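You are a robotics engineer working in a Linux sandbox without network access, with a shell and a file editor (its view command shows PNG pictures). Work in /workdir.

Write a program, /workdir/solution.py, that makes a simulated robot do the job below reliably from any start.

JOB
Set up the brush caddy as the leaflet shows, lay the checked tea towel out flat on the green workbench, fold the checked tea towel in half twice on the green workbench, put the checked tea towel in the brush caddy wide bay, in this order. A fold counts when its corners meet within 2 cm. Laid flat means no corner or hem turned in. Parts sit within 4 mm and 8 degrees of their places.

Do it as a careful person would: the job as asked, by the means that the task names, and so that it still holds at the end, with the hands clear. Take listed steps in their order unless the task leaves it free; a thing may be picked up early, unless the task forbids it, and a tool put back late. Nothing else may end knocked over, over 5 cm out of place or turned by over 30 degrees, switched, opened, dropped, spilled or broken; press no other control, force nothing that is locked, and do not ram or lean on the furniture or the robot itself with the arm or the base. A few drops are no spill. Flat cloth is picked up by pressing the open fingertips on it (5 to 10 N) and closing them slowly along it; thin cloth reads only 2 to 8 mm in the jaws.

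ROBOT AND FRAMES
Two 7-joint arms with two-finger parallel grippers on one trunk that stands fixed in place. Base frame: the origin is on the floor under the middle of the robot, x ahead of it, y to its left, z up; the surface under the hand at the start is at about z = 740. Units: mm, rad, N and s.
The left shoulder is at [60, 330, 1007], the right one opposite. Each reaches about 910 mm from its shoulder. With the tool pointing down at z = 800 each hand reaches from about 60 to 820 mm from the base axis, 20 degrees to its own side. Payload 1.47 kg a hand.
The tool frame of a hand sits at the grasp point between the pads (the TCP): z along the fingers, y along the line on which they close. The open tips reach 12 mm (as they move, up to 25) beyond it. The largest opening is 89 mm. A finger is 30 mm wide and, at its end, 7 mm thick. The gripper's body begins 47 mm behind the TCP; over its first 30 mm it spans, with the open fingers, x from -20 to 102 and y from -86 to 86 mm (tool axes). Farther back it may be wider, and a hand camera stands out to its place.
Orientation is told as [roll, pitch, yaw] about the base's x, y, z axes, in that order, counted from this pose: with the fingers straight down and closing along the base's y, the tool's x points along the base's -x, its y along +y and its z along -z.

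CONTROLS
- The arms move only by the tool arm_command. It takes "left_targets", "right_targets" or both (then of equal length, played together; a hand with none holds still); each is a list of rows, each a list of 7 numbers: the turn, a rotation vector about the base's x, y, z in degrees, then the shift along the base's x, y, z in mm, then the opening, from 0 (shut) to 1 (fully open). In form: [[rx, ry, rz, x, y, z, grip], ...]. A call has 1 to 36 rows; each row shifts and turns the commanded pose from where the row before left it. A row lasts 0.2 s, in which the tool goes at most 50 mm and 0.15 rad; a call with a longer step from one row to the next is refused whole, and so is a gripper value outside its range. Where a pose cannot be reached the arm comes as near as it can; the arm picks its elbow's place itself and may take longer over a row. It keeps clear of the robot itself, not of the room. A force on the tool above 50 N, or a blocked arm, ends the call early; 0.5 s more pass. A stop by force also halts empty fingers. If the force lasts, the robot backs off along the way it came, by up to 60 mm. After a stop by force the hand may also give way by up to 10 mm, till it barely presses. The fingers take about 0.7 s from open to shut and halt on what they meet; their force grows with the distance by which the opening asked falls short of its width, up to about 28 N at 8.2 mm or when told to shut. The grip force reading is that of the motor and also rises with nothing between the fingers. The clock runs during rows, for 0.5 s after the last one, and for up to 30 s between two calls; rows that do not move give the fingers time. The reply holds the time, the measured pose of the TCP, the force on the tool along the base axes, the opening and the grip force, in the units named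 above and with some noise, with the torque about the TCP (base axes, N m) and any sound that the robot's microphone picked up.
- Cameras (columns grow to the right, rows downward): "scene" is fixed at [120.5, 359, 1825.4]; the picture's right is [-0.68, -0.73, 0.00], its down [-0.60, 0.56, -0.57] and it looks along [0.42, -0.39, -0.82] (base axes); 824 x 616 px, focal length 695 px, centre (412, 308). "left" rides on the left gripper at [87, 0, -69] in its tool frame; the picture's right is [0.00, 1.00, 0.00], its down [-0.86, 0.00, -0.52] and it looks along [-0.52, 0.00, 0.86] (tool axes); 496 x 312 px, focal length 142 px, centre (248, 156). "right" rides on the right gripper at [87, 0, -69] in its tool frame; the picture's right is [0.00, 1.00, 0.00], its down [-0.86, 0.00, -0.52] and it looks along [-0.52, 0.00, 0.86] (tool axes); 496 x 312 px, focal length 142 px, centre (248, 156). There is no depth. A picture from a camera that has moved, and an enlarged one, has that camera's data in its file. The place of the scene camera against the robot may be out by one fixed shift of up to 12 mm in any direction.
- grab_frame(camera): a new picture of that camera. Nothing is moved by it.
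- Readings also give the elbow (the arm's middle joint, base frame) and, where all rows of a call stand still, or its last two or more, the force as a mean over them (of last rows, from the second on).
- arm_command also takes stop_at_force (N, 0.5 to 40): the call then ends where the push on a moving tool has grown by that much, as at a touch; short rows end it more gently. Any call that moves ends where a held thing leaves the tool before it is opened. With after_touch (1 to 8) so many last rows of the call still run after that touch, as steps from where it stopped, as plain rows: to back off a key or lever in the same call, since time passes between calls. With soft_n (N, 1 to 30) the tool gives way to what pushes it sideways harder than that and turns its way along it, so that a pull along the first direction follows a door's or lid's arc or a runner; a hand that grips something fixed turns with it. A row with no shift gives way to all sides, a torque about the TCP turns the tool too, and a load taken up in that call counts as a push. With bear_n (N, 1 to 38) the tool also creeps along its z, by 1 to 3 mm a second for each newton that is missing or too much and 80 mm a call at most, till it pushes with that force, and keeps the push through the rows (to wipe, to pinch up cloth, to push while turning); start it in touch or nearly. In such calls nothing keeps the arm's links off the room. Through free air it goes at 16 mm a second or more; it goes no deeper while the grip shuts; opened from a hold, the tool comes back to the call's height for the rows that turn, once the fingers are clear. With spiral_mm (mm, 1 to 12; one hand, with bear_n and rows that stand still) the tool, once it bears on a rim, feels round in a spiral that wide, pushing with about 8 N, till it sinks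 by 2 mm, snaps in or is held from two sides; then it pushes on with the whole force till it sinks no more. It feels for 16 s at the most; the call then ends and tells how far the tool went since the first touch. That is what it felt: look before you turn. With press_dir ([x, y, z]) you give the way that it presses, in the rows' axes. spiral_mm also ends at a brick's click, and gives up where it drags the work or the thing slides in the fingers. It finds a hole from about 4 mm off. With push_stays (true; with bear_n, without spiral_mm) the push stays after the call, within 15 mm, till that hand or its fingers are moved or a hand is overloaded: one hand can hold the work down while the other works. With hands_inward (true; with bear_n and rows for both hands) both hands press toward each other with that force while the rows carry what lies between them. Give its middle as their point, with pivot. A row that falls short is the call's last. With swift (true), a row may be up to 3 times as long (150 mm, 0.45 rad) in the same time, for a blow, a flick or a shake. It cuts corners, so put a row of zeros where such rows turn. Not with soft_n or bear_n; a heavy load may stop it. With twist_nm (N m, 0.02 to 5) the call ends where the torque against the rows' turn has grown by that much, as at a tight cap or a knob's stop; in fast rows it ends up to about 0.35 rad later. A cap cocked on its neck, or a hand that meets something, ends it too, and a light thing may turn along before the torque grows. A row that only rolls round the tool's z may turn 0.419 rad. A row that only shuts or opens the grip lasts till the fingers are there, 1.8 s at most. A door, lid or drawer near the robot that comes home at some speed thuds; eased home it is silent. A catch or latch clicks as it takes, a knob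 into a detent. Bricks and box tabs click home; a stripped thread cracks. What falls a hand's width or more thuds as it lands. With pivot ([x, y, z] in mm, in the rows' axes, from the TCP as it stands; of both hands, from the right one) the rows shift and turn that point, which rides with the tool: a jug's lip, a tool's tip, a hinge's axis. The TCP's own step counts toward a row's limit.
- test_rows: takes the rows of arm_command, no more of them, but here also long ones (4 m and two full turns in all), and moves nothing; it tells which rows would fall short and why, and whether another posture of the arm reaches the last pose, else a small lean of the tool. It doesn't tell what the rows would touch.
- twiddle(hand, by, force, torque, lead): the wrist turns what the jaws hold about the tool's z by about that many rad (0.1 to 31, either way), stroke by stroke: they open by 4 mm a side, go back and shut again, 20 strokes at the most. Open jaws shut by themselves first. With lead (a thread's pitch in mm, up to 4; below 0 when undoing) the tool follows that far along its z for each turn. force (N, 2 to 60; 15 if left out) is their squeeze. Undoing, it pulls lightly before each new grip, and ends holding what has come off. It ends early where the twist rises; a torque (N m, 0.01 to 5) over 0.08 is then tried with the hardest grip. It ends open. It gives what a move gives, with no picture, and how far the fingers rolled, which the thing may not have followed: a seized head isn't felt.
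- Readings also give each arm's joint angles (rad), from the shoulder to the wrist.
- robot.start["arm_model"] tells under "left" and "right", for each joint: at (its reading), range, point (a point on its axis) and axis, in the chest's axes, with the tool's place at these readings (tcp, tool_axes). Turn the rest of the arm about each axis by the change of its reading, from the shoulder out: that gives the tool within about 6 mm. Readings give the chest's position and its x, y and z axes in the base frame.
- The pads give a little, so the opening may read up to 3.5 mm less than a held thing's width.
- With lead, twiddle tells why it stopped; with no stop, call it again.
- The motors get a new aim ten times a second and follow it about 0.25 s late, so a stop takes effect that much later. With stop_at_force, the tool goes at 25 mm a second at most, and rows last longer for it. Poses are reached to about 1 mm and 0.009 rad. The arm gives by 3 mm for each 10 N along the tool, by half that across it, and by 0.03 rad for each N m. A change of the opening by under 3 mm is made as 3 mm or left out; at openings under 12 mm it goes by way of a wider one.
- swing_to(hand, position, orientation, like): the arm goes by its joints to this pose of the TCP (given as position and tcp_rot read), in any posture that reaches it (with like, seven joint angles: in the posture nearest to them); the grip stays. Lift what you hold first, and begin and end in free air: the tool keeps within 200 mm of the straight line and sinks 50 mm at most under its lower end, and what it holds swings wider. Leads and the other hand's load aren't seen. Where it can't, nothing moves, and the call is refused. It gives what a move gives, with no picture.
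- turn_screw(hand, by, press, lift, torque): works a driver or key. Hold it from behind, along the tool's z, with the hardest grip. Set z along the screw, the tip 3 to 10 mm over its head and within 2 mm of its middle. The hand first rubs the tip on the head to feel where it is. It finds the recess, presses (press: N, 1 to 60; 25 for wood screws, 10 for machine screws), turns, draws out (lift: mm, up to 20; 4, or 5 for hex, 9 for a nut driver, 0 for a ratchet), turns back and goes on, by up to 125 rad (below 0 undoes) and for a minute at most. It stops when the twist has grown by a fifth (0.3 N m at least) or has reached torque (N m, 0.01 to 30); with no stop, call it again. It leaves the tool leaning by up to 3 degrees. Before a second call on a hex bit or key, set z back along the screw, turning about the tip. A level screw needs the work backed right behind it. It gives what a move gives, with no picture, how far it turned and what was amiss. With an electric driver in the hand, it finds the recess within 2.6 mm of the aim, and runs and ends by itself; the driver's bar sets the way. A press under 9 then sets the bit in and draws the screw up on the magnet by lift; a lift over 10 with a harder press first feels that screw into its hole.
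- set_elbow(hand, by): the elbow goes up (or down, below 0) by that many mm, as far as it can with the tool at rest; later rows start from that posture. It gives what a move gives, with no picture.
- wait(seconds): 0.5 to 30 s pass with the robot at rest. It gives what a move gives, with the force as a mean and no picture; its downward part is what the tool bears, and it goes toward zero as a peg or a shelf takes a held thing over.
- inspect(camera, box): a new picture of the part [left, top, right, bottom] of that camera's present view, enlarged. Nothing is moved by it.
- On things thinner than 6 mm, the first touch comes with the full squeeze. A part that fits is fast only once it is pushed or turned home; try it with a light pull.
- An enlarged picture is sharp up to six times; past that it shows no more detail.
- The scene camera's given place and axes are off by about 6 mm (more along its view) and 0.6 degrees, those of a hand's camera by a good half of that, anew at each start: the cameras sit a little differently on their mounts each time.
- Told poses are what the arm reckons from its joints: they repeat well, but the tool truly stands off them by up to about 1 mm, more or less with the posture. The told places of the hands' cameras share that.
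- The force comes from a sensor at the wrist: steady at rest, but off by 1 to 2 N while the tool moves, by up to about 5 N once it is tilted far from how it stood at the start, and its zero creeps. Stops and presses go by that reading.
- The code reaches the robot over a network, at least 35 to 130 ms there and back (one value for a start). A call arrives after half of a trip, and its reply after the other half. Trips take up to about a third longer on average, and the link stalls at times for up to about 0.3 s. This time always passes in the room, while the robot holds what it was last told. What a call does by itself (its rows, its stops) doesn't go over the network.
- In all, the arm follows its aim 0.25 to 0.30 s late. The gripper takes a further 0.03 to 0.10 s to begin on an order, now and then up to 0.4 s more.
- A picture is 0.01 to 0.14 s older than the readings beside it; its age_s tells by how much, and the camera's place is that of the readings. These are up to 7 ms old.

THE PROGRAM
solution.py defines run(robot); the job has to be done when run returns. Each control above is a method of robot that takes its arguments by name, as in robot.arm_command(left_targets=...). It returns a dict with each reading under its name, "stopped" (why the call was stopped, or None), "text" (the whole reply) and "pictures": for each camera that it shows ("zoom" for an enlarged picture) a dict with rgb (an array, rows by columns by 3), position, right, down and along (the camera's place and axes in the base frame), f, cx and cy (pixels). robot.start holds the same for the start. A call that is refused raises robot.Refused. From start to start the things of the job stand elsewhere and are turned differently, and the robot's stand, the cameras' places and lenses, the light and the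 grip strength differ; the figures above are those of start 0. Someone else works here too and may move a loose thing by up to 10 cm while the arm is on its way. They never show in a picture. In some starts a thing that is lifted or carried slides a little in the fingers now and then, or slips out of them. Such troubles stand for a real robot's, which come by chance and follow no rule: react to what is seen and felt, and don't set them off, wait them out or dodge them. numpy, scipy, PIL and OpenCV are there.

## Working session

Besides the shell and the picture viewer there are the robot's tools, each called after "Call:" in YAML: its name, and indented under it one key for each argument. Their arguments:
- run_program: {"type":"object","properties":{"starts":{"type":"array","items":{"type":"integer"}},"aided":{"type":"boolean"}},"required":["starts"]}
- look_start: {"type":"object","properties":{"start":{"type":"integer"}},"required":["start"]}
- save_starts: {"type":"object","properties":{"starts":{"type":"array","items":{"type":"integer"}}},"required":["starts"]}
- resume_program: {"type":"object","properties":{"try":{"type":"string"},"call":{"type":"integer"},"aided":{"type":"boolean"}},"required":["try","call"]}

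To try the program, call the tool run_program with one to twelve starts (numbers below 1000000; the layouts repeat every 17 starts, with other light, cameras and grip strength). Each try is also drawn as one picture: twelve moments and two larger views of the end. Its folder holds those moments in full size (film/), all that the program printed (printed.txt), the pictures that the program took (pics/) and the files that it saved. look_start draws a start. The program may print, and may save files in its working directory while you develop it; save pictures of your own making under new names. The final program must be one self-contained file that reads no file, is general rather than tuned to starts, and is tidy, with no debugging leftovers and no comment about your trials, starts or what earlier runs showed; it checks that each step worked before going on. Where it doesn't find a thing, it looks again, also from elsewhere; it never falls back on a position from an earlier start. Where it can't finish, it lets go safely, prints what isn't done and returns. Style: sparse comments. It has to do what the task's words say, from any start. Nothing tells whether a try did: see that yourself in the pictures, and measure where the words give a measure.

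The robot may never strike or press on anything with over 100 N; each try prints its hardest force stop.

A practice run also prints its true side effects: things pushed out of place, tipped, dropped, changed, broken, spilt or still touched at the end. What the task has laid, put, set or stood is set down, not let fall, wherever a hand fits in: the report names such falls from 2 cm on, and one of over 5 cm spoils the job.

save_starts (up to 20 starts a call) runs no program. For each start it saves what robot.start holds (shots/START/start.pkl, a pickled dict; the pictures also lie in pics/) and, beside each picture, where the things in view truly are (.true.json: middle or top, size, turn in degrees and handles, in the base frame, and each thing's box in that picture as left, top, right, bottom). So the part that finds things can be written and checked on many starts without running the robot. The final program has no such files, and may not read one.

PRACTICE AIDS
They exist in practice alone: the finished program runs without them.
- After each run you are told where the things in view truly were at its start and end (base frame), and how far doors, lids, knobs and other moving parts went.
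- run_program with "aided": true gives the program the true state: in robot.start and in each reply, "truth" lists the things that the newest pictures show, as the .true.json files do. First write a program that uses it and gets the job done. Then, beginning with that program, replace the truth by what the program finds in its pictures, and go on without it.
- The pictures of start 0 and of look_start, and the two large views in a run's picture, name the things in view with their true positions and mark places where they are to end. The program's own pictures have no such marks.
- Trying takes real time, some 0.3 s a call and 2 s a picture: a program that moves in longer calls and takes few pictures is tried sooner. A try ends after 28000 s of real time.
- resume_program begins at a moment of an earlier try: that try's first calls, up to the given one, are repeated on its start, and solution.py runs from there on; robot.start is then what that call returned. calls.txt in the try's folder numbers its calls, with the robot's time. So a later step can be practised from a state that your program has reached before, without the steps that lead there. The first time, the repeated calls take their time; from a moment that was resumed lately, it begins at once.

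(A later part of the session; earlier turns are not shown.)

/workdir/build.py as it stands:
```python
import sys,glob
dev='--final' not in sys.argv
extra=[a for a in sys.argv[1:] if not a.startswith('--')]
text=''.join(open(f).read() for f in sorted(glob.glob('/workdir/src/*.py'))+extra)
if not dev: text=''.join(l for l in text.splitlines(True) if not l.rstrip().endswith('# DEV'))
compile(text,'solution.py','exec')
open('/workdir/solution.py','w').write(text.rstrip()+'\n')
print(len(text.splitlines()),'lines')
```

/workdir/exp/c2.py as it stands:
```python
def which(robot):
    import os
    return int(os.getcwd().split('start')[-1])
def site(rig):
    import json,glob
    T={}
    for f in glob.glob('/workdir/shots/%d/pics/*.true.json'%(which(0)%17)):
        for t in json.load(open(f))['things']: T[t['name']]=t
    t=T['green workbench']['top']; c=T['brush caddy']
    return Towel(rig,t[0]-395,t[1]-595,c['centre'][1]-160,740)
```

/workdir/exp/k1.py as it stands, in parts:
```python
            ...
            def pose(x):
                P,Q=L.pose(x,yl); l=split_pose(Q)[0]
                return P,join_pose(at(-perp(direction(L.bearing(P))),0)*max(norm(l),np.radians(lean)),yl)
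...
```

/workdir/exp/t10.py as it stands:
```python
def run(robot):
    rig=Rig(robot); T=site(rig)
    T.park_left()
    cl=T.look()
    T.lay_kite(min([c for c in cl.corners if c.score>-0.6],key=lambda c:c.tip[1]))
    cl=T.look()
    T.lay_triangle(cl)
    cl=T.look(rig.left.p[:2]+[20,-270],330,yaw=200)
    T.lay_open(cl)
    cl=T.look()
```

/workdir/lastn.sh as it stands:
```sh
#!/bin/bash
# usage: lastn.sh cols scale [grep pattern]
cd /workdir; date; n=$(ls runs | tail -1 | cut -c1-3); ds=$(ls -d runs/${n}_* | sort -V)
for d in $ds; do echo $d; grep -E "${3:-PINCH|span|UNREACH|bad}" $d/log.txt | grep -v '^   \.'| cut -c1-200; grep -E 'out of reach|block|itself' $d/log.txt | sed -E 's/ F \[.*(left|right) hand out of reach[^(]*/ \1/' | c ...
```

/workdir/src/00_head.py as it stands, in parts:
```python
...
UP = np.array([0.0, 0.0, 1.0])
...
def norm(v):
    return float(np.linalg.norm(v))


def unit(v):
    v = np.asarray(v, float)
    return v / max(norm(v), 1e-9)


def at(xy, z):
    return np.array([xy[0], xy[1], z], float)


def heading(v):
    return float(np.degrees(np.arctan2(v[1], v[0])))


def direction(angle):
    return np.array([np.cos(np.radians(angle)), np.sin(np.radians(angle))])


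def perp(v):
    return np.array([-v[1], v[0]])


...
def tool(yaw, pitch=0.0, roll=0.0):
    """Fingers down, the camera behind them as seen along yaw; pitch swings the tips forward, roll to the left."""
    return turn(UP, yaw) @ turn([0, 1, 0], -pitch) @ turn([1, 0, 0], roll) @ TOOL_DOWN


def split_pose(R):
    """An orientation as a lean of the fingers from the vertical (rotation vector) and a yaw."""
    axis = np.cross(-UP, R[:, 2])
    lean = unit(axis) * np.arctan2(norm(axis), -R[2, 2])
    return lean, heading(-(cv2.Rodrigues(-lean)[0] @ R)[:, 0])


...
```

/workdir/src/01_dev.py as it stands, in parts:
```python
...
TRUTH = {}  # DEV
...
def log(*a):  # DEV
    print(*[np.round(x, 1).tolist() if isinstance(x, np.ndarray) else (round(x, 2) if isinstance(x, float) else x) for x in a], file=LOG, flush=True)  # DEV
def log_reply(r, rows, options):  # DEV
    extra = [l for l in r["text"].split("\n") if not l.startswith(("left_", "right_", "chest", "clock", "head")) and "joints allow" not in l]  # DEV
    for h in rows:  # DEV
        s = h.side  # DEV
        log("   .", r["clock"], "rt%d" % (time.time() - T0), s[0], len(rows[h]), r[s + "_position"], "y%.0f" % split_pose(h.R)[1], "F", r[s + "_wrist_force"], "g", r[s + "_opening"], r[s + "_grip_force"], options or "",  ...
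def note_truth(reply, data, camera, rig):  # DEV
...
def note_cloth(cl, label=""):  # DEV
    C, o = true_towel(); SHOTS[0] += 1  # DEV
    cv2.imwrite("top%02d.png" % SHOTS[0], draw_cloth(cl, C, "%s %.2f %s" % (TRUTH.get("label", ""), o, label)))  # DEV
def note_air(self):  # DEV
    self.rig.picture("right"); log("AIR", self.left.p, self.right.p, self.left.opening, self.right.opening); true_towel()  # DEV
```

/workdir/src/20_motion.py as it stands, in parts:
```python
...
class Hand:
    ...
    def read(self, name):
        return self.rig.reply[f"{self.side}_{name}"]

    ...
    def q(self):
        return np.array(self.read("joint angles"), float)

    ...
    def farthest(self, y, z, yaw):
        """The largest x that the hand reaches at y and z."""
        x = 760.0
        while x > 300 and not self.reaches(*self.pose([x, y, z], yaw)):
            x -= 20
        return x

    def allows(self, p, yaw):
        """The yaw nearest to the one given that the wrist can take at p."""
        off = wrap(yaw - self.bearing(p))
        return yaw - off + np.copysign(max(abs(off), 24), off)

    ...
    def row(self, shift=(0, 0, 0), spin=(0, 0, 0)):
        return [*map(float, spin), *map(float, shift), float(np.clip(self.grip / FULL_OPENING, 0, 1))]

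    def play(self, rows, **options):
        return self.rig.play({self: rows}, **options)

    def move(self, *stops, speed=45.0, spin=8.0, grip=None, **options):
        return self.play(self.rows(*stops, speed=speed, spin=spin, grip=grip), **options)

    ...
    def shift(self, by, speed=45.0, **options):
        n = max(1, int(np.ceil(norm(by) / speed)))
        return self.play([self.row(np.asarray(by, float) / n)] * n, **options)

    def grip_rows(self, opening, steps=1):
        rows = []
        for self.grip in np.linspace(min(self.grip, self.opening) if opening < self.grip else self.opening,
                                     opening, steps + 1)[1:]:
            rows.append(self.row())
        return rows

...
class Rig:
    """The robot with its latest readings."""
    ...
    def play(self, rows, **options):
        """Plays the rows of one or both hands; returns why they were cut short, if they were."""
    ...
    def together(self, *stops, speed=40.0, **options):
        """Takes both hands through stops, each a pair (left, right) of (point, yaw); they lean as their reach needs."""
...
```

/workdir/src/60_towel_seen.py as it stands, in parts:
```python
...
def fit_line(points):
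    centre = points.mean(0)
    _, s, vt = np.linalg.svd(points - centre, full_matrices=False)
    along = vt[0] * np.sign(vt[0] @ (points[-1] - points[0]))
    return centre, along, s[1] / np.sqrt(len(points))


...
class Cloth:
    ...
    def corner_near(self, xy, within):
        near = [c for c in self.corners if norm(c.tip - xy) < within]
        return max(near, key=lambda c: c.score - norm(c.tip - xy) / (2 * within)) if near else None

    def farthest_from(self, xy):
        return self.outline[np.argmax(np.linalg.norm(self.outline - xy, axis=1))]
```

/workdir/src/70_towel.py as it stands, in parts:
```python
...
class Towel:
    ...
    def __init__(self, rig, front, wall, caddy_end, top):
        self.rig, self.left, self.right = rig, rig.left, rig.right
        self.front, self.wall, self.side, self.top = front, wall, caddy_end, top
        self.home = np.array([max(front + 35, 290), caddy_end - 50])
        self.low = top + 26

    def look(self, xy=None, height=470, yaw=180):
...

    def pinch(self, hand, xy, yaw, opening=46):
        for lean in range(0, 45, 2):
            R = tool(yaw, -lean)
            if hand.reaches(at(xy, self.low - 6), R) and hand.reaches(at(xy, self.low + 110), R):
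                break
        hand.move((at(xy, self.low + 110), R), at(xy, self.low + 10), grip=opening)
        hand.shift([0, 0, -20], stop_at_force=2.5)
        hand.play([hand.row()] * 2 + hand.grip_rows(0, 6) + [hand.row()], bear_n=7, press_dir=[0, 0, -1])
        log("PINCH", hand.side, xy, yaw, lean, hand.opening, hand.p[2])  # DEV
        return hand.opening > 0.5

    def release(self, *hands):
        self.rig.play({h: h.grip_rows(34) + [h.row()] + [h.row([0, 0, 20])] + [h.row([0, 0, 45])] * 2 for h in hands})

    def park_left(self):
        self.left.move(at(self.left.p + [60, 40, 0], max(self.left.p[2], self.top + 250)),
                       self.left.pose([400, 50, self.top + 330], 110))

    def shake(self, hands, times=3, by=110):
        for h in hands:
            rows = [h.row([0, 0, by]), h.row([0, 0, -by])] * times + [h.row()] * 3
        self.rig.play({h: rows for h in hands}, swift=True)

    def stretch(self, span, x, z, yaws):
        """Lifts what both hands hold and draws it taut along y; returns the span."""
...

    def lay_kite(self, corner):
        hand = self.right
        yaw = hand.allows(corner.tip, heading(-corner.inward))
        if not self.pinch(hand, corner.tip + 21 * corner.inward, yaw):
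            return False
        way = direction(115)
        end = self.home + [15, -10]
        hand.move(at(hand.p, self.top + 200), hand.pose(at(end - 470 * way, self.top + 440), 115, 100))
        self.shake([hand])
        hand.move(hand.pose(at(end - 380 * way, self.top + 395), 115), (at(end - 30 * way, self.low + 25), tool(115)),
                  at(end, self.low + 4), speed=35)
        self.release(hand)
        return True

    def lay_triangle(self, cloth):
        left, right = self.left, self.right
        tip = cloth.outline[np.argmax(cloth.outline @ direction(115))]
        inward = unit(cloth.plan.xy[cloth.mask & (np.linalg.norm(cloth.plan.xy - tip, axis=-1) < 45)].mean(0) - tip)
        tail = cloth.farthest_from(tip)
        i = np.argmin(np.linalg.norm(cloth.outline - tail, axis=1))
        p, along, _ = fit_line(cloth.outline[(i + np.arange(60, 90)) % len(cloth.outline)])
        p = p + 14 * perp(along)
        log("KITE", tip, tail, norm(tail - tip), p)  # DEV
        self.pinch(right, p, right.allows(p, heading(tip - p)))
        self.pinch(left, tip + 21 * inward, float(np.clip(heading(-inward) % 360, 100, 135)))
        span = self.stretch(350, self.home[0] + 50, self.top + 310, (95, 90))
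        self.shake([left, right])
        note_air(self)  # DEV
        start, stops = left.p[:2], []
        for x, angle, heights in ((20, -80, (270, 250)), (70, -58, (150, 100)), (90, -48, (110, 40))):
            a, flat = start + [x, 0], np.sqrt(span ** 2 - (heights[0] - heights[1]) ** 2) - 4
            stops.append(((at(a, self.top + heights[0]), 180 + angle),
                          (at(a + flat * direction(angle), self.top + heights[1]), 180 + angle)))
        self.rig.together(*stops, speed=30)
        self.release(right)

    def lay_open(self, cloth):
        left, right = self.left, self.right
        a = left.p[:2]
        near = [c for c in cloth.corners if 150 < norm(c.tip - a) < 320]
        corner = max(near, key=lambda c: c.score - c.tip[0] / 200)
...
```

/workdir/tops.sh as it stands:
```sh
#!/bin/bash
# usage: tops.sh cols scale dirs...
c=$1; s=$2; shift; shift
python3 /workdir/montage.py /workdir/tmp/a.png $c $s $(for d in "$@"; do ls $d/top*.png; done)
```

View /workdir/tmp/a.png

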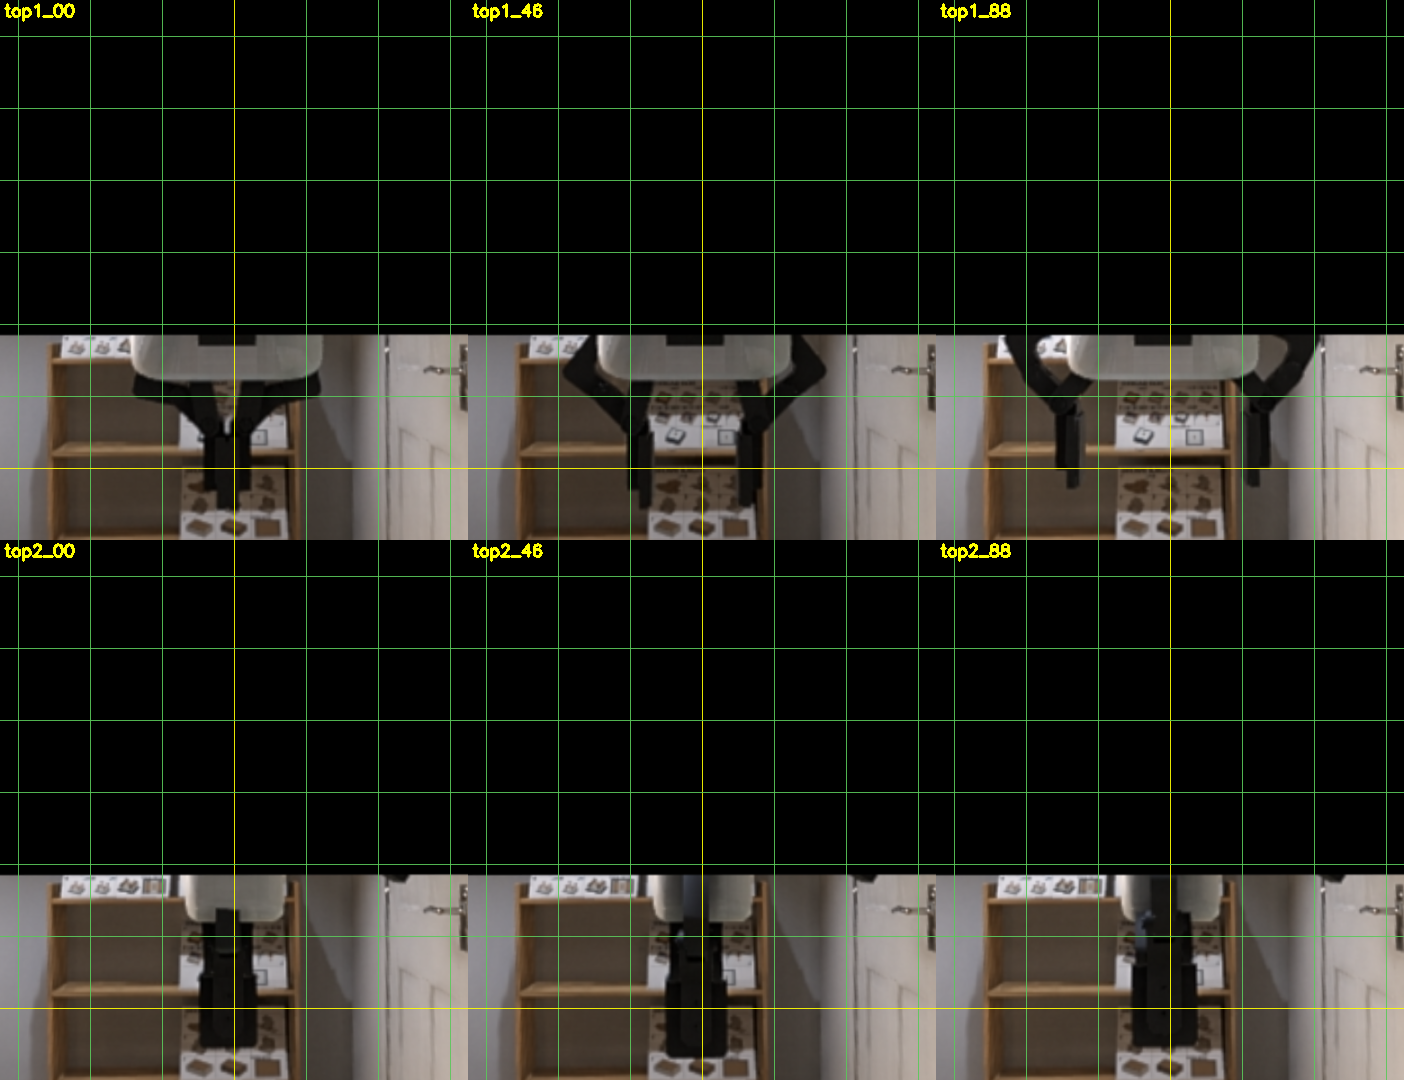

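```bash
cd /workdir; python3 - <<'E'
s=open('src/01_dev.py').read()
s=s.replace('''"y%.0f" % split_pose(h.R)[1],''','''"y%.0f l%.0f j3 %.1f" % (split_pose(h.R)[1], np.degrees(norm(split_pose(h.R)[0])), h.q[2]),''')
s=s.replace('''(TRUTH.get("label", ""), o, label)))''','''(TRUTH.get("label", ""), o, label + (" a%.2f" % (cl.area / 87500) if cl.found else ""))))''')
open('src/01_dev.py','w').write(s)
s=open('src/70_towel.py').read()
s=s.replace("self.home = np.array([max(front + 35, 290), caddy_end - 50])","self.home = np.array([max(front + 35, 300), caddy_end - 55])")
s=s.replace("def pinch(self, hand, xy, yaw, opening=46):","def pinch(self, hand, xy, yaw, opening=38):")
old=s[s.index("    def release(self"):s.index("    def park_left")]
new='''    def release(self, hand):
        """Sets the pinch down and smooths it out with the opening fingers."""
        hand.shift([0, 0, self.low - 8 - hand.p[2]], speed=20, stop_at_force=2.5)
        hand.play([hand.row()] + hand.grip_rows(40, 4) + [hand.row()], bear_n=3, press_dir=[0, 0, -1])
        hand.move(hand.p + 20 * UP, hand.pose(hand.p + 100 * UP, split_pose(hand.R)[1]))

'''
s=s.replace(old,new)
old=s[s.index("    def lay_kite(self"):]
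new='''    def lay_kite(self, corner):
        hand = self.right
        yaw = hand.allows(corner.tip, heading(-corner.inward))
        if not self.pinch(hand, corner.tip + 21 * corner.inward, yaw):
            return False
        way = direction(108)
        end = self.home + [15, -10]
        hand.move(at(hand.p, self.top + 200), hand.pose(at(end - 330 * way, self.top + 440), 110, 100))
        self.shake([hand])
        hand.move(hand.pose(at(end - 420 * way, self.top + 430), 110), hand.pose(at(end - 370 * way, self.top + 385), 110),
                  (at(end - 30 * way, self.low + 25), tool(110)), at(end, self.low + 4), speed=40)
        self.release(hand)
        return True

    def lay_triangle(self, cloth):
        left, right = self.left, self.right
        tip = cloth.outline[np.argmax(cloth.outline @ direction(110))]
        inward = unit(cloth.plan.xy[cloth.mask & (np.linalg.norm(cloth.plan.xy - tip, axis=-1) < 45)].mean(0) - tip)
        tail = cloth.farthest_from(tip)
        i = np.argmin(np.linalg.norm(cloth.outline - tail, axis=1))
        p, along, _ = fit_line(cloth.outline[(i + np.arange(60, 90)) % len(cloth.outline)])
        p = p + 14 * perp(along)
        log("KITE", tip, tail, norm(tail - tip), p)  # DEV
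        self.pinch(right, p, right.allows(p, heading(tip - p)))
        self.pinch(left, tip + 21 * inward, float(np.clip(heading(-inward) % 360, 100, 125)))
        x, y = self.home
        span = self.stretch(350, x + 110, self.top + 300, (95, 90))
        self.shake([left, right])
        note_air(self)  # DEV
        room = min(left.farthest(y, self.top + 110, 100) - x, 200)
        swing = np.degrees(np.arcsin((250 - room) / 250))
        stops = []
        for ahead, angle, heights in ((20, 0, (285, 285)), (20 + room / 2, swing * 0.6, (185, 165)), (room, swing, (100, 40))):
            a, flat = np.array([x + ahead, y]), np.sqrt(span ** 2 - (heights[0] - heights[1]) ** 2) - 4
            stops.append(((at(a, self.top + heights[0]), 92 + angle),
                          (at(a + flat * direction(angle - 90), self.top + heights[1]), 90 + angle)))
        self.rig.together(*stops, speed=40)
        self.release(right)

    def lay_open(self, cloth):
        left, right = self.left, self.right
        a = left.p[:2]
        near = [c for c in cloth.corners if 110 < norm(c.tip - a) < 320 and c.tip[0] < a[0]]
        corner = max(near, key=lambda c: c.score - c.tip[0] / 200)
        p = corner.tip + 21 * corner.inward
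        self.pinch(right, p, heading(-corner.inward))
        self.hang_and_lay()

    def hang_and_lay(self):
        left, right = self.left, self.right
        x, y = self.home
        span = self.stretch(265, x + 120, self.top + 320, (115, 245))
        self.shake([left, right])
        note_air(self)  # DEV
        room = min(left.farthest(y, self.top + 310, 115) - x, 290)
        log("ROOM", room)  # DEV

        def pair(ahead, height, yaw):
            return (at((x + ahead, y), self.top + height), 180 - yaw), (at((x + ahead, y - span), self.top + height), 180 + yaw)

        self.rig.together(pair(room, 305, 65), pair(25, 55, 55), pair(0, 32, 50), speed=40)
        self.release(right)
        self.release(left)
        self.park_left()

    def lay_again(self, cloth):
        centre = cloth.centre
        for hand, angle in ((self.right, 225), (self.left, 135)):
            tip = cloth.outline[np.argmax(cloth.outline @ direction(angle))]
            corner = cloth.corner_near(tip, 20)
            inward = corner.inward if corner else unit(centre - tip)
            self.pinch(hand, tip + 21 * inward, heading(-inward))
        self.hang_and_lay()


'''
s=s.replace(old,new)
open('src/70_towel.py','w').write(s)
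open('exp/t10.py','w').write('''def run(robot):
    rig=Rig(robot); T=site(rig)
    T.park_left()
    cl=T.look()
    T.lay_kite(min([c for c in cl.corners if c.score>-0.6],key=lambda c:c.tip[1]))
    cl=T.look()
    T.lay_triangle(cl)
    cl=T.look(rig.left.p[:2]+[-70,-270],330,yaw=215)
    T.lay_open(cl)
    cl=T.look()
    T.lay_again(cl)
    cl=T.look()
''')
E
python3 build.py exp/c2.py exp/t10.py
```

```text
693 lines
```

Call:
run_program:
  starts: [1,3,5,8,12,14]
  aided: true

```text
start 1: the program ran to its end; ended at 201 s after 98 calls; force stops 1, the hardest at 57 N; side effects: none; picture: runs/021_start1/film.png
truly, at the start (base frame, mm): brush caddy middle [334.0, -55.0, 760.0], turned -93.0 degrees; caddy handle middle [581.0, -160.0, 791.0], turned -90.0 degrees; red tube middle [493.0, -33.0, 783.0], turned -90.0 degrees; red stencil brush middle [547.0, -83.0, 811.0], turned -90.0 degrees; paste stick middle [503.0, -136.0, 787.0], turned -90.0 degrees; yellow tube middle [493.0, -83.0, 783.0], turned -90.0 degrees; yellow stencil brush middle [547.0, 17.0, 811.0], turned -90.0 degrees; paste stick middle [547.0, -209.0, 787.0], turned -32.0 degrees; blue tube middle [627.0, 70.0, 754.0], turned -51.0 degrees; blue stencil brush middle [547.0, -33.0, 811.0], turned -90.0 degrees; paste stick middle [527.0, -301.0, 752.0], turned -179.0 degrees; checked tea towel middle [369.0, -456.0, 766.0], its own corners [[366.0, -346.0, 741.0], [330.0, -458.0, 742.0], [370.0, -567.0, 741.0], [374.0, -387.0, 781.0]], 18% lying open; green workbench top [598.0, -348.0, 740.0], turned -90.0 degrees; brush caddy wide bay top [337.0, 0.0, 748.0], turned -93.0 degrees; small yellow t-shirt middle [469.0, 387.0, 772.0], its own corners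 (two of the hem, then the upper outer ends) [[378.0, 357.0, 746.0], [465.0, 349.0, 742.0], [543.0, 316.0, 743.0], [437.0, 482.0, 741.0]], the middle of its top edge [558.0, 433.0, 747.0], 23% lying open; brush board middle [533.0, -108.0, 758.0], turned -90.0 degrees
truly, at the end (base frame, mm): brush caddy middle [334.0, -55.0, 760.0], turned -93.0 degrees; caddy handle middle [581.0, -160.0, 791.0], turned -90.0 degrees; red tube middle [493.0, -33.0, 783.0], turned -90.0 degrees; red stencil brush middle [547.0, -83.0, 811.0], turned -90.0 degrees; paste stick middle [503.0, -136.0, 787.0], turned -90.0 degrees; yellow tube middle [493.0, -83.0, 783.0], turned -90.0 degrees; yellow stencil brush middle [547.0, 17.0, 811.0], turned -90.0 degrees; paste stick middle [547.0, -209.0, 787.0], turned -32.0 degrees; blue tube middle [627.0, 70.0, 754.0], turned -51.0 degrees; blue stencil brush middle [547.0, -33.0, 811.0], turned -90.0 degrees; paste stick middle [458.0, -301.0, 753.0], turned 179.0 degrees; checked tea towel middle [470.0, -329.0, 755.0], its own corners [[549.0, -353.0, 742.0], [496.0, -285.0, 747.0], [264.0, -291.0, 747.0], [475.0, -220.0, 750.0]], 34% lying open; green workbench top [598.0, -348.0, 740.0], turned -90.0 degrees; brush caddy wide bay top [337.0, 0.0, 748.0], turned -93.0 degrees; brush board middle [533.0, -108.0, 758.0], turned -90.0 degrees

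start 3: the program ran to its end; ended at 185 s after 96 calls; force stops 0; side effects: none; picture: runs/021_start3/film.png
truly, at the start (base frame, mm): brush caddy middle [335.0, -114.0, 760.0], turned -89.0 degrees; caddy handle middle [578.0, -140.0, 791.0], turned -93.0 degrees; red tube middle [496.0, -10.0, 783.0], turned -93.0 degrees; red stencil brush middle [548.0, -62.0, 811.0], turned -93.0 degrees; paste stick middle [597.0, 36.0, 787.0], turned 62.0 degrees; yellow tube middle [494.0, -60.0, 783.0], turned -93.0 degrees; yellow stencil brush middle [552.0, 38.0, 811.0], turned -93.0 degrees; paste stick middle [533.0, -120.0, 787.0], turned 26.0 degrees; blue tube middle [533.0, -229.0, 783.0], turned 145.0 degrees; blue stencil brush middle [550.0, -12.0, 811.0], turned -93.0 degrees; paste stick middle [473.0, -302.0, 781.0], turned 68.0 degrees; checked tea towel middle [395.0, -482.0, 762.0], its own corners [[369.0, -366.0, 741.0], [351.0, -477.0, 741.0], [389.0, -580.0, 741.0], [406.0, -409.0, 747.0]], 18% lying open; green workbench top [598.0, -348.0, 740.0], turned -90.0 degrees; brush caddy wide bay top [334.0, -59.0, 748.0], turned -89.0 degrees; brush board middle [533.0, -86.0, 758.0], turned -93.0 degrees; small yellow t-shirt middle [469.0, 387.0, 772.0], its own corners (two of the hem, then the upper outer ends) [[378.0, 357.0, 746.0], [465.0, 349.0, 742.0], [543.0, 316.0, 743.0], [437.0, 482.0, 741.0]], the middle of its top edge [558.0, 433.0, 747.0], 23% lying open
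truly, at the end (base frame, mm): brush caddy middle [335.0, -114.0, 760.0], turned -89.0 degrees; caddy handle middle [578.0, -140.0, 791.0], turned -93.0 degrees; red tube middle [496.0, -10.0, 783.0], turned -93.0 degrees; red stencil brush middle [548.0, -62.0, 811.0], turned -93.0 degrees; paste stick middle [597.0, 36.0, 787.0], turned 62.0 degrees; yellow tube middle [494.0, -60.0, 783.0], turned -93.0 degrees; yellow stencil brush middle [552.0, 38.0, 811.0], turned -93.0 degrees; paste stick middle [533.0, -120.0, 787.0], turned 26.0 degrees; blue tube middle [533.0, -229.0, 783.0], turned 145.0 degrees; blue stencil brush middle [550.0, -12.0, 811.0], turned -93.0 degrees; paste stick middle [473.0, -302.0, 781.0], turned 68.0 degrees; checked tea towel middle [411.0, -479.0, 743.0], its own corners [[553.0, -640.0, 742.0], [301.0, -607.0, 741.0], [278.0, -322.0, 741.0], [543.0, -324.0, 741.0]], 88% lying open; green workbench top [598.0, -348.0, 740.0], turned -90.0 degrees; brush caddy wide bay top [334.0, -59.0, 748.0], turned -89.0 degrees; brush board middle [533.0, -86.0, 758.0], turned -93.0 degrees; caddy leaflet middle [761.0, -262.0, 873.0], turned -80.0 degrees

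start 5: the program ran to its end; ended at 185 s after 94 calls; force stops 0; side effects: none; picture: runs/021_start5/film.png
truly, at the start (base frame, mm): brush caddy middle [374.0, -221.0, 760.0], turned -86.0 degrees; caddy handle middle [631.0, -273.0, 791.0], turned -89.0 degrees; red tube middle [646.0, -4.0, 754.0], turned 152.0 degrees; red stencil brush middle [596.0, -197.0, 811.0], turned -89.0 degrees; paste stick middle [552.0, -250.0, 787.0], turned -89.0 degrees; yellow tube middle [542.0, -197.0, 783.0], turned -89.0 degrees; yellow stencil brush middle [595.0, -97.0, 811.0], turned -89.0 degrees; paste stick middle [598.0, -298.0, 787.0], turned 150.0 degrees; blue tube middle [541.0, -97.0, 783.0], turned -89.0 degrees; blue stencil brush middle [595.0, -147.0, 811.0], turned -89.0 degrees; paste stick middle [576.0, -416.0, 781.0], turned 14.0 degrees; checked tea towel middle [465.0, -587.0, 763.0], its own corners [[423.0, -468.0, 741.0], [415.0, -575.0, 741.0], [473.0, -690.0, 741.0], [453.0, -535.0, 774.0]], 19% lying open; green workbench top [648.0, -448.0, 740.0], turned -90.0 degrees; brush caddy wide bay top [371.0, -167.0, 748.0], turned -86.0 degrees; brush board middle [582.0, -222.0, 758.0], turned -89.0 degrees; caddy leaflet middle [825.0, -377.0, 873.0], turned -98.0 degrees
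truly, at the end (base frame, mm): brush caddy middle [374.0, -221.0, 760.0], turned -86.0 degrees; caddy handle middle [631.0, -273.0, 791.0], turned -89.0 degrees; red tube middle [646.0, -4.0, 754.0], turned 152.0 degrees; red stencil brush middle [596.0, -197.0, 811.0], turned -89.0 degrees; paste stick middle [552.0, -250.0, 787.0], turned -89.0 degrees; yellow tube middle [542.0, -197.0, 783.0], turned -89.0 degrees; yellow stencil brush middle [595.0, -97.0, 811.0], turned -89.0 degrees; paste stick middle [598.0, -298.0, 787.0], turned 150.0 degrees; blue tube middle [541.0, -97.0, 783.0], turned -89.0 degrees; blue stencil brush middle [595.0, -147.0, 811.0], turned -89.0 degrees; paste stick middle [576.0, -416.0, 781.0], turned 14.0 degrees; checked tea towel middle [445.0, -714.0, 753.0], its own corners [[529.0, -756.0, 741.0], [280.0, -758.0, 743.0], [532.0, -754.0, 741.0], [447.0, -697.0, 747.0]], 35% lying open; green workbench top [648.0, -448.0, 740.0], turned -90.0 degrees; brush caddy wide bay top [371.0, -167.0, 748.0], turned -86.0 degrees; brush board middle [582.0, -222.0, 758.0], turned -89.0 degrees

start 8: the program crashed; ended at 94 s after 45 calls; force stops 0; side effects: tea towel is still touched; picture: runs/021_start8/film.png
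truly, at the start (base frame, mm): brush caddy middle [382.0, -82.0, 760.0], turned -86.0 degrees; caddy handle middle [631.0, -110.0, 791.0], turned -90.0 degrees; red tube middle [543.0, 17.0, 783.0], turned -90.0 degrees; red stencil brush middle [597.0, -33.0, 811.0], turned -90.0 degrees; paste stick middle [589.0, -85.0, 787.0], turned 156.0 degrees; yellow tube middle [543.0, -33.0, 783.0], turned -90.0 degrees; yellow stencil brush middle [597.0, 67.0, 811.0], turned -90.0 degrees; paste stick middle [553.0, -138.0, 787.0], turned -90.0 degrees; blue tube middle [703.0, 74.0, 754.0], turned -96.0 degrees; blue stencil brush middle [597.0, 17.0, 811.0], turned -90.0 degrees; paste stick middle [567.0, -261.0, 781.0], turned 5.0 degrees; checked tea towel middle [468.0, -439.0, 761.0], its own corners [[432.0, -319.0, 741.0], [421.0, -436.0, 741.0], [453.0, -550.0, 741.0], [480.0, -382.0, 742.0]], 20% lying open; green workbench top [648.0, -298.0, 740.0], turned -90.0 degrees; brush caddy wide bay top [379.0, -27.0, 748.0], turned -86.0 degrees; small yellow t-shirt middle [519.0, 437.0, 772.0], its own corners (two of the hem, then the upper outer ends) [[428.0, 407.0, 746.0], [515.0, 399.0, 742.0], [593.0, 366.0, 743.0], [487.0, 532.0, 741.0]], the middle of its top edge [608.0, 483.0, 747.0], 23% lying open; brush board middle [583.0, -58.0, 758.0], turned -90.0 degrees
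truly, at the end (base frame, mm): brush caddy middle [382.0, -82.0, 760.0], turned -86.0 degrees; caddy handle middle [631.0, -110.0, 791.0], turned -90.0 degrees; red tube middle [543.0, 17.0, 783.0], turned -90.0 degrees; red stencil brush middle [597.0, -33.0, 811.0], turned -90.0 degrees; paste stick middle [589.0, -85.0, 787.0], turned 156.0 degrees; yellow tube middle [543.0, -33.0, 783.0], turned -90.0 degrees; yellow stencil brush middle [597.0, 67.0, 811.0], turned -90.0 degrees; paste stick middle [553.0, -138.0, 787.0], turned -90.0 degrees; blue tube middle [703.0, 74.0, 754.0], turned -96.0 degrees; blue stencil brush middle [597.0, 17.0, 811.0], turned -90.0 degrees; paste stick middle [567.0, -261.0, 781.0], turned 5.0 degrees; checked tea towel middle [521.0, -495.0, 758.0], its own corners [[589.0, -700.0, 745.0], [457.0, -510.0, 750.0], [499.0, -290.0, 820.0], [532.0, -518.0, 741.0]], 34% lying open; green workbench top [648.0, -298.0, 740.0], turned -90.0 degrees; brush caddy wide bay top [379.0, -27.0, 748.0], turned -86.0 degrees; brush board middle [583.0, -58.0, 758.0], turned -90.0 degrees; caddy leaflet middle [815.0, -318.0, 873.0], turned -78.0 degrees
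Traceback (most recent call last):
  File "solution.py", line 690, in run
    T.lay_open(cl)
    ~~~~~~~~~~^^^^
  File "solution.py", line 640, in lay_open
    corner = max(near, key=lambda c: c.score - c.tip[0] / 200)
ValueError: max() iterable argument is empty

start 12: the program ran to its end; ended at 188 s after 95 calls; force stops 0; side effects: none; picture: runs/021_start12/film.png
truly, at the start (base frame, mm): brush caddy middle [326.0, 20.0, 760.0], turned -90.0 degrees; caddy handle middle [574.0, -73.0, 791.0], turned -89.0 degrees; red tube middle [522.0, -38.0, 783.0], turned 165.0 degrees; red stencil brush middle [539.0, 3.0, 811.0], turned -89.0 degrees; paste stick middle [516.0, -97.0, 787.0], turned 75.0 degrees; yellow tube middle [577.0, 118.0, 783.0], turned 94.0 degrees; yellow stencil brush middle [538.0, 103.0, 811.0], turned -89.0 degrees; paste stick middle [539.0, -162.0, 787.0], turned 27.0 degrees; blue tube middle [514.0, 183.0, 754.0], turned 177.0 degrees; blue stencil brush middle [538.0, 53.0, 811.0], turned -89.0 degrees; paste stick middle [450.0, -208.0, 781.0], turned -74.0 degrees; checked tea towel middle [430.0, -387.0, 764.0], its own corners [[405.0, -275.0, 741.0], [386.0, -383.0, 741.0], [425.0, -487.0, 741.0], [416.0, -331.0, 779.0]], 18% lying open; green workbench top [598.0, -248.0, 740.0], turned -90.0 degrees; brush caddy wide bay top [326.0, 75.0, 748.0], turned -90.0 degrees; small yellow t-shirt middle [469.0, 487.0, 772.0], its own corners (two of the hem, then the upper outer ends) [[378.0, 457.0, 746.0], [465.0, 448.0, 742.0], [544.0, 416.0, 743.0], [437.0, 582.0, 741.0]], the middle of its top edge [558.0, 533.0, 747.0], 23% lying open; brush board middle [525.0, -22.0, 758.0], turned -89.0 degrees
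truly, at the end (base frame, mm): brush caddy middle [326.0, 20.0, 760.0], turned -90.0 degrees; caddy handle middle [574.0, -73.0, 791.0], turned -89.0 degrees; red tube middle [522.0, -38.0, 783.0], turned 165.0 degrees; red stencil brush middle [539.0, 3.0, 811.0], turned -89.0 degrees; paste stick middle [516.0, -97.0, 787.0], turned 75.0 degrees; yellow tube middle [577.0, 118.0, 783.0], turned 94.0 degrees; yellow stencil brush middle [538.0, 103.0, 811.0], turned -89.0 degrees; paste stick middle [539.0, -162.0, 787.0], turned 27.0 degrees; blue tube middle [514.0, 183.0, 754.0], turned 177.0 degrees; blue stencil brush middle [538.0, 53.0, 811.0], turned -89.0 degrees; paste stick middle [418.0, -209.0, 753.0], turned -94.0 degrees; checked tea towel middle [467.0, -306.0, 748.0], its own corners [[555.0, -420.0, 741.0], [588.0, -161.0, 761.0], [311.0, -178.0, 749.0], [351.0, -446.0, 741.0]], 76% lying open; green workbench top [598.0, -248.0, 740.0], turned -90.0 degrees; brush caddy wide bay top [326.0, 75.0, 748.0], turned -90.0 degrees; brush board middle [525.0, -22.0, 758.0], turned -89.0 degrees

start 14: the program ran to its end; ended at 192 s after 94 calls; force stops 0; side effects: none; picture: runs/021_start14/film.png
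truly, at the start (base frame, mm): brush caddy middle [431.0, -206.0, 760.0], turned -87.0 degrees; caddy handle middle [689.0, -199.0, 791.0], turned -91.0 degrees; red tube middle [603.0, -70.0, 783.0], turned -91.0 degrees; red stencil brush middle [656.0, -121.0, 811.0], turned -91.0 degrees; paste stick middle [651.0, -292.0, 787.0], turned -180.0 degrees; yellow tube middle [602.0, -120.0, 783.0], turned -91.0 degrees; yellow stencil brush middle [658.0, -21.0, 811.0], turned -91.0 degrees; paste stick middle [610.0, -225.0, 787.0], turned -91.0 degrees; blue tube middle [604.0, -20.0, 783.0], turned -91.0 degrees; blue stencil brush middle [657.0, -71.0, 811.0], turned -91.0 degrees; paste stick middle [610.0, -337.0, 752.0], turned -175.0 degrees; checked tea towel middle [594.0, -505.0, 760.0], its own corners [[564.0, -395.0, 741.0], [547.0, -505.0, 741.0], [591.0, -603.0, 741.0], [581.0, -440.0, 764.0]], 19% lying open; green workbench top [698.0, -398.0, 740.0], turned -90.0 degrees; brush caddy wide bay top [428.0, -151.0, 748.0], turned -87.0 degrees; small yellow t-shirt middle [569.0, 337.0, 772.0], its own corners (two of the hem, then the upper outer ends) [[478.0, 307.0, 746.0], [565.0, 299.0, 742.0], [643.0, 266.0, 743.0], [537.0, 432.0, 741.0]], the middle of its top edge [658.0, 383.0, 747.0], 23% lying open; brush board middle [642.0, -146.0, 758.0], turned -91.0 degrees
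truly, at the end (base frame, mm): brush caddy middle [431.0, -206.0, 760.0], turned -87.0 degrees; caddy handle middle [689.0, -199.0, 791.0], turned -91.0 degrees; red tube middle [603.0, -70.0, 783.0], turned -91.0 degrees; red stencil brush middle [656.0, -121.0, 811.0], turned -91.0 degrees; paste stick middle [651.0, -292.0, 787.0], turned -180.0 degrees; yellow tube middle [602.0, -120.0, 783.0], turned -91.0 degrees; yellow stencil brush middle [658.0, -21.0, 811.0], turned -91.0 degrees; paste stick middle [610.0, -225.0, 787.0], turned -91.0 degrees; blue tube middle [604.0, -20.0, 783.0], turned -91.0 degrees; blue stencil brush middle [657.0, -71.0, 811.0], turned -91.0 degrees; paste stick middle [610.0, -337.0, 752.0], turned -175.0 degrees; checked tea towel middle [456.0, -766.0, 756.0], its own corners [[507.0, -774.0, 745.0], [423.0, -769.0, 741.0], [432.0, -722.0, 751.0], [330.0, -763.0, 758.0]], 27% lying open; green workbench top [698.0, -398.0, 740.0], turned -90.0 degrees; brush caddy wide bay top [428.0, -151.0, 748.0], turned -87.0 degrees; brush board middle [642.0, -146.0, 758.0], turned -91.0 degrees
```

```bash
cd /workdir; sed -i 's/ F \\\[\.\*(left|right) hand out/ F \\[.*(left|right) hand out/' lastn.sh; ./lastn.sh 5 0.55 'SPAN|ROOM|Error' | tr '\n' ';' | sed 's/runs/\nruns/g; s/;   \./\n   ./g'
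```

```text
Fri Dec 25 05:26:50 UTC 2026;
runs/021_start1;SPAN 369.32;SPAN 317.21;ROOM 290;SPAN 317.4;ROOM 290
   . 47.0 rt104 r 10 [315.1, -280.6, 809.2] y110 l20 j3 -1.0 right(row 4: joint 4 at its end (1 is at the shoulder); short by 3.0 mm and 0.052 rad)
   . 126.5 rt358 l 9 [419.7, -268.8, 1166.0] y115 l21 j3 -0.3 left(row 3: the arm is stretched; short by 4.0 mm and 0.0 rad)
   . 126.5 rt358 r 9 [418.3, -587.0, 1167.1] y-115 l0 j3 0.1 left(row 3: the arm is stretched; short by 4.0 mm and 0.0 rad)
   . 152.9 rt433 r 11 [333.6, -340.2, 931.3] y175 l37 j3 -0.9 right(row 7: joint 2, 4 at its end (1 is at the shoulder); short by 32.0 mm and 0.052 ra;
runs/021_start3;SPAN 381.35;SPAN 284.12;ROOM 290;SPAN 273.95;ROOM 290
   . 37.7 rt78 r 10 [315.1, -339.3, 807.6] y110 l19 j3 -1.1 right(row 4: joint 4 at its end (1 is at the shoulder); short by 4.0 mm and 0.07 rad)
   . 130.4 rt385 l 12 [349.3, -295.0, 972.0] y130 l0 j3 0.2 left(row 4: the arm is stretched; short by 22.0 mm and 0.0 rad)
   . 163.6 rt549 l 9 [419.8, -327.9, 1160.2] y115 l30 j3 0.1 left(row 3: the arm is stretched; short by 5.0 mm and 0.0 rad)
   . 163.6 rt549 r 9 [420.6, -601.3, 1169.8] y-115 l0 j3 -0.0 left(row 3: the arm is stretched; short by 5.0 mm and 0.0 rad);
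runs/021_start5;SPAN 387.25;SPAN 271.62;ROOM 220.0;SPAN 314.62;ROOM 220.0
   . 69.8 rt153 l 9 [408.9, -436.0, 1142.4] y95 l51 j3 0.3 right(row 1: the arm is stretched; short by 13.0 mm and 0.0 rad)
   . 69.8 rt153 r 9 [410.5, -822.8, 1136.9] y90 l0 j3 -0.5 right(row 1: the arm is stretched; short by 13.0 mm and 0.0 rad)
   . 133.5 rt387 l 15 [353.3, -398.2, 979.3] y130 l21 j3 0.0 left(row 4: the arm is stretched; short by 12.0 mm and 0.0 rad)
   . 145.8 rt415 l 6 [311.6, -424.4, 893.4] y126 l22 j3 -0.0 left(row 3: the arm would meet the other arm; short by 20.0 mm and 0.017 rad);
runs/021_start8;SPAN 384.14
   . 41.3 rt95 r 10 [315.2, -307.7, 807.5] y110 l19 j3 -1.1 right(row 4: joint 4 at its end (1 is at the shoulder); short by 4.0 mm and 0.07 rad);
runs/021_start12;SPAN 380.3;SPAN 245.33;ROOM 290;SPAN 240.93;ROOM 290
   . 77.9 rt199 l 9 [408.7, -195.7, 1142.5] y95 l6 j3 0.1 left(row 3: the arm is stretched; short by 5.0 mm and 0.0 rad)
   . 77.9 rt199 r 9 [409.3, -575.0, 1148.7] y90 l0 j3 -0.5 left(row 3: the arm is stretched; short by 5.0 mm and 0.0 rad)
   . 116.9 rt360 l 25 [331.6, -196.5, 804.0] y124 l0 j3 0.1 right(row 23: the arm can't take that pose from this posture; short by 10.0 mm and 0.14 ra
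   . 116.9 rt360 r 25 [340.4, -438.8, 810.5] y-124 l52 j3 -1.3 right(row 23: the arm can't take that pose from this posture; short by 10.0 mm and 0.14;
runs/021_start14;SPAN 399.73;SPAN 316.13;ROOM 202.0;SPAN 317.12;ROOM 202.0
   . 53.6 rt105 l 15 [346.6, -369.6, 904.2] y117 l22 j3 0.3 left(row 11: the arm would meet the other arm; short by 33.0 mm and 0.035 rad)
   . 69.4 rt155 l 9 [448.3, -420.9, 1149.2] y95 l54 j3 0.4 right(row 1: the arm is stretched; short by 41.0 mm and 0.0 rad)
   . 69.4 rt155 r 9 [447.8, -821.0, 1104.5] y90 l0 j3 -0.6 right(row 1: the arm is stretched; short by 41.0 mm and 0.0 rad)
   . 110.0 rt291 l 2 [457.9, -422.3, 1059.9] y115 l50 j3 -0.0 left(row 2: joint 4 at its end (1 is at the shoulder); short by 1.0 mm and 0.105 rad);
```

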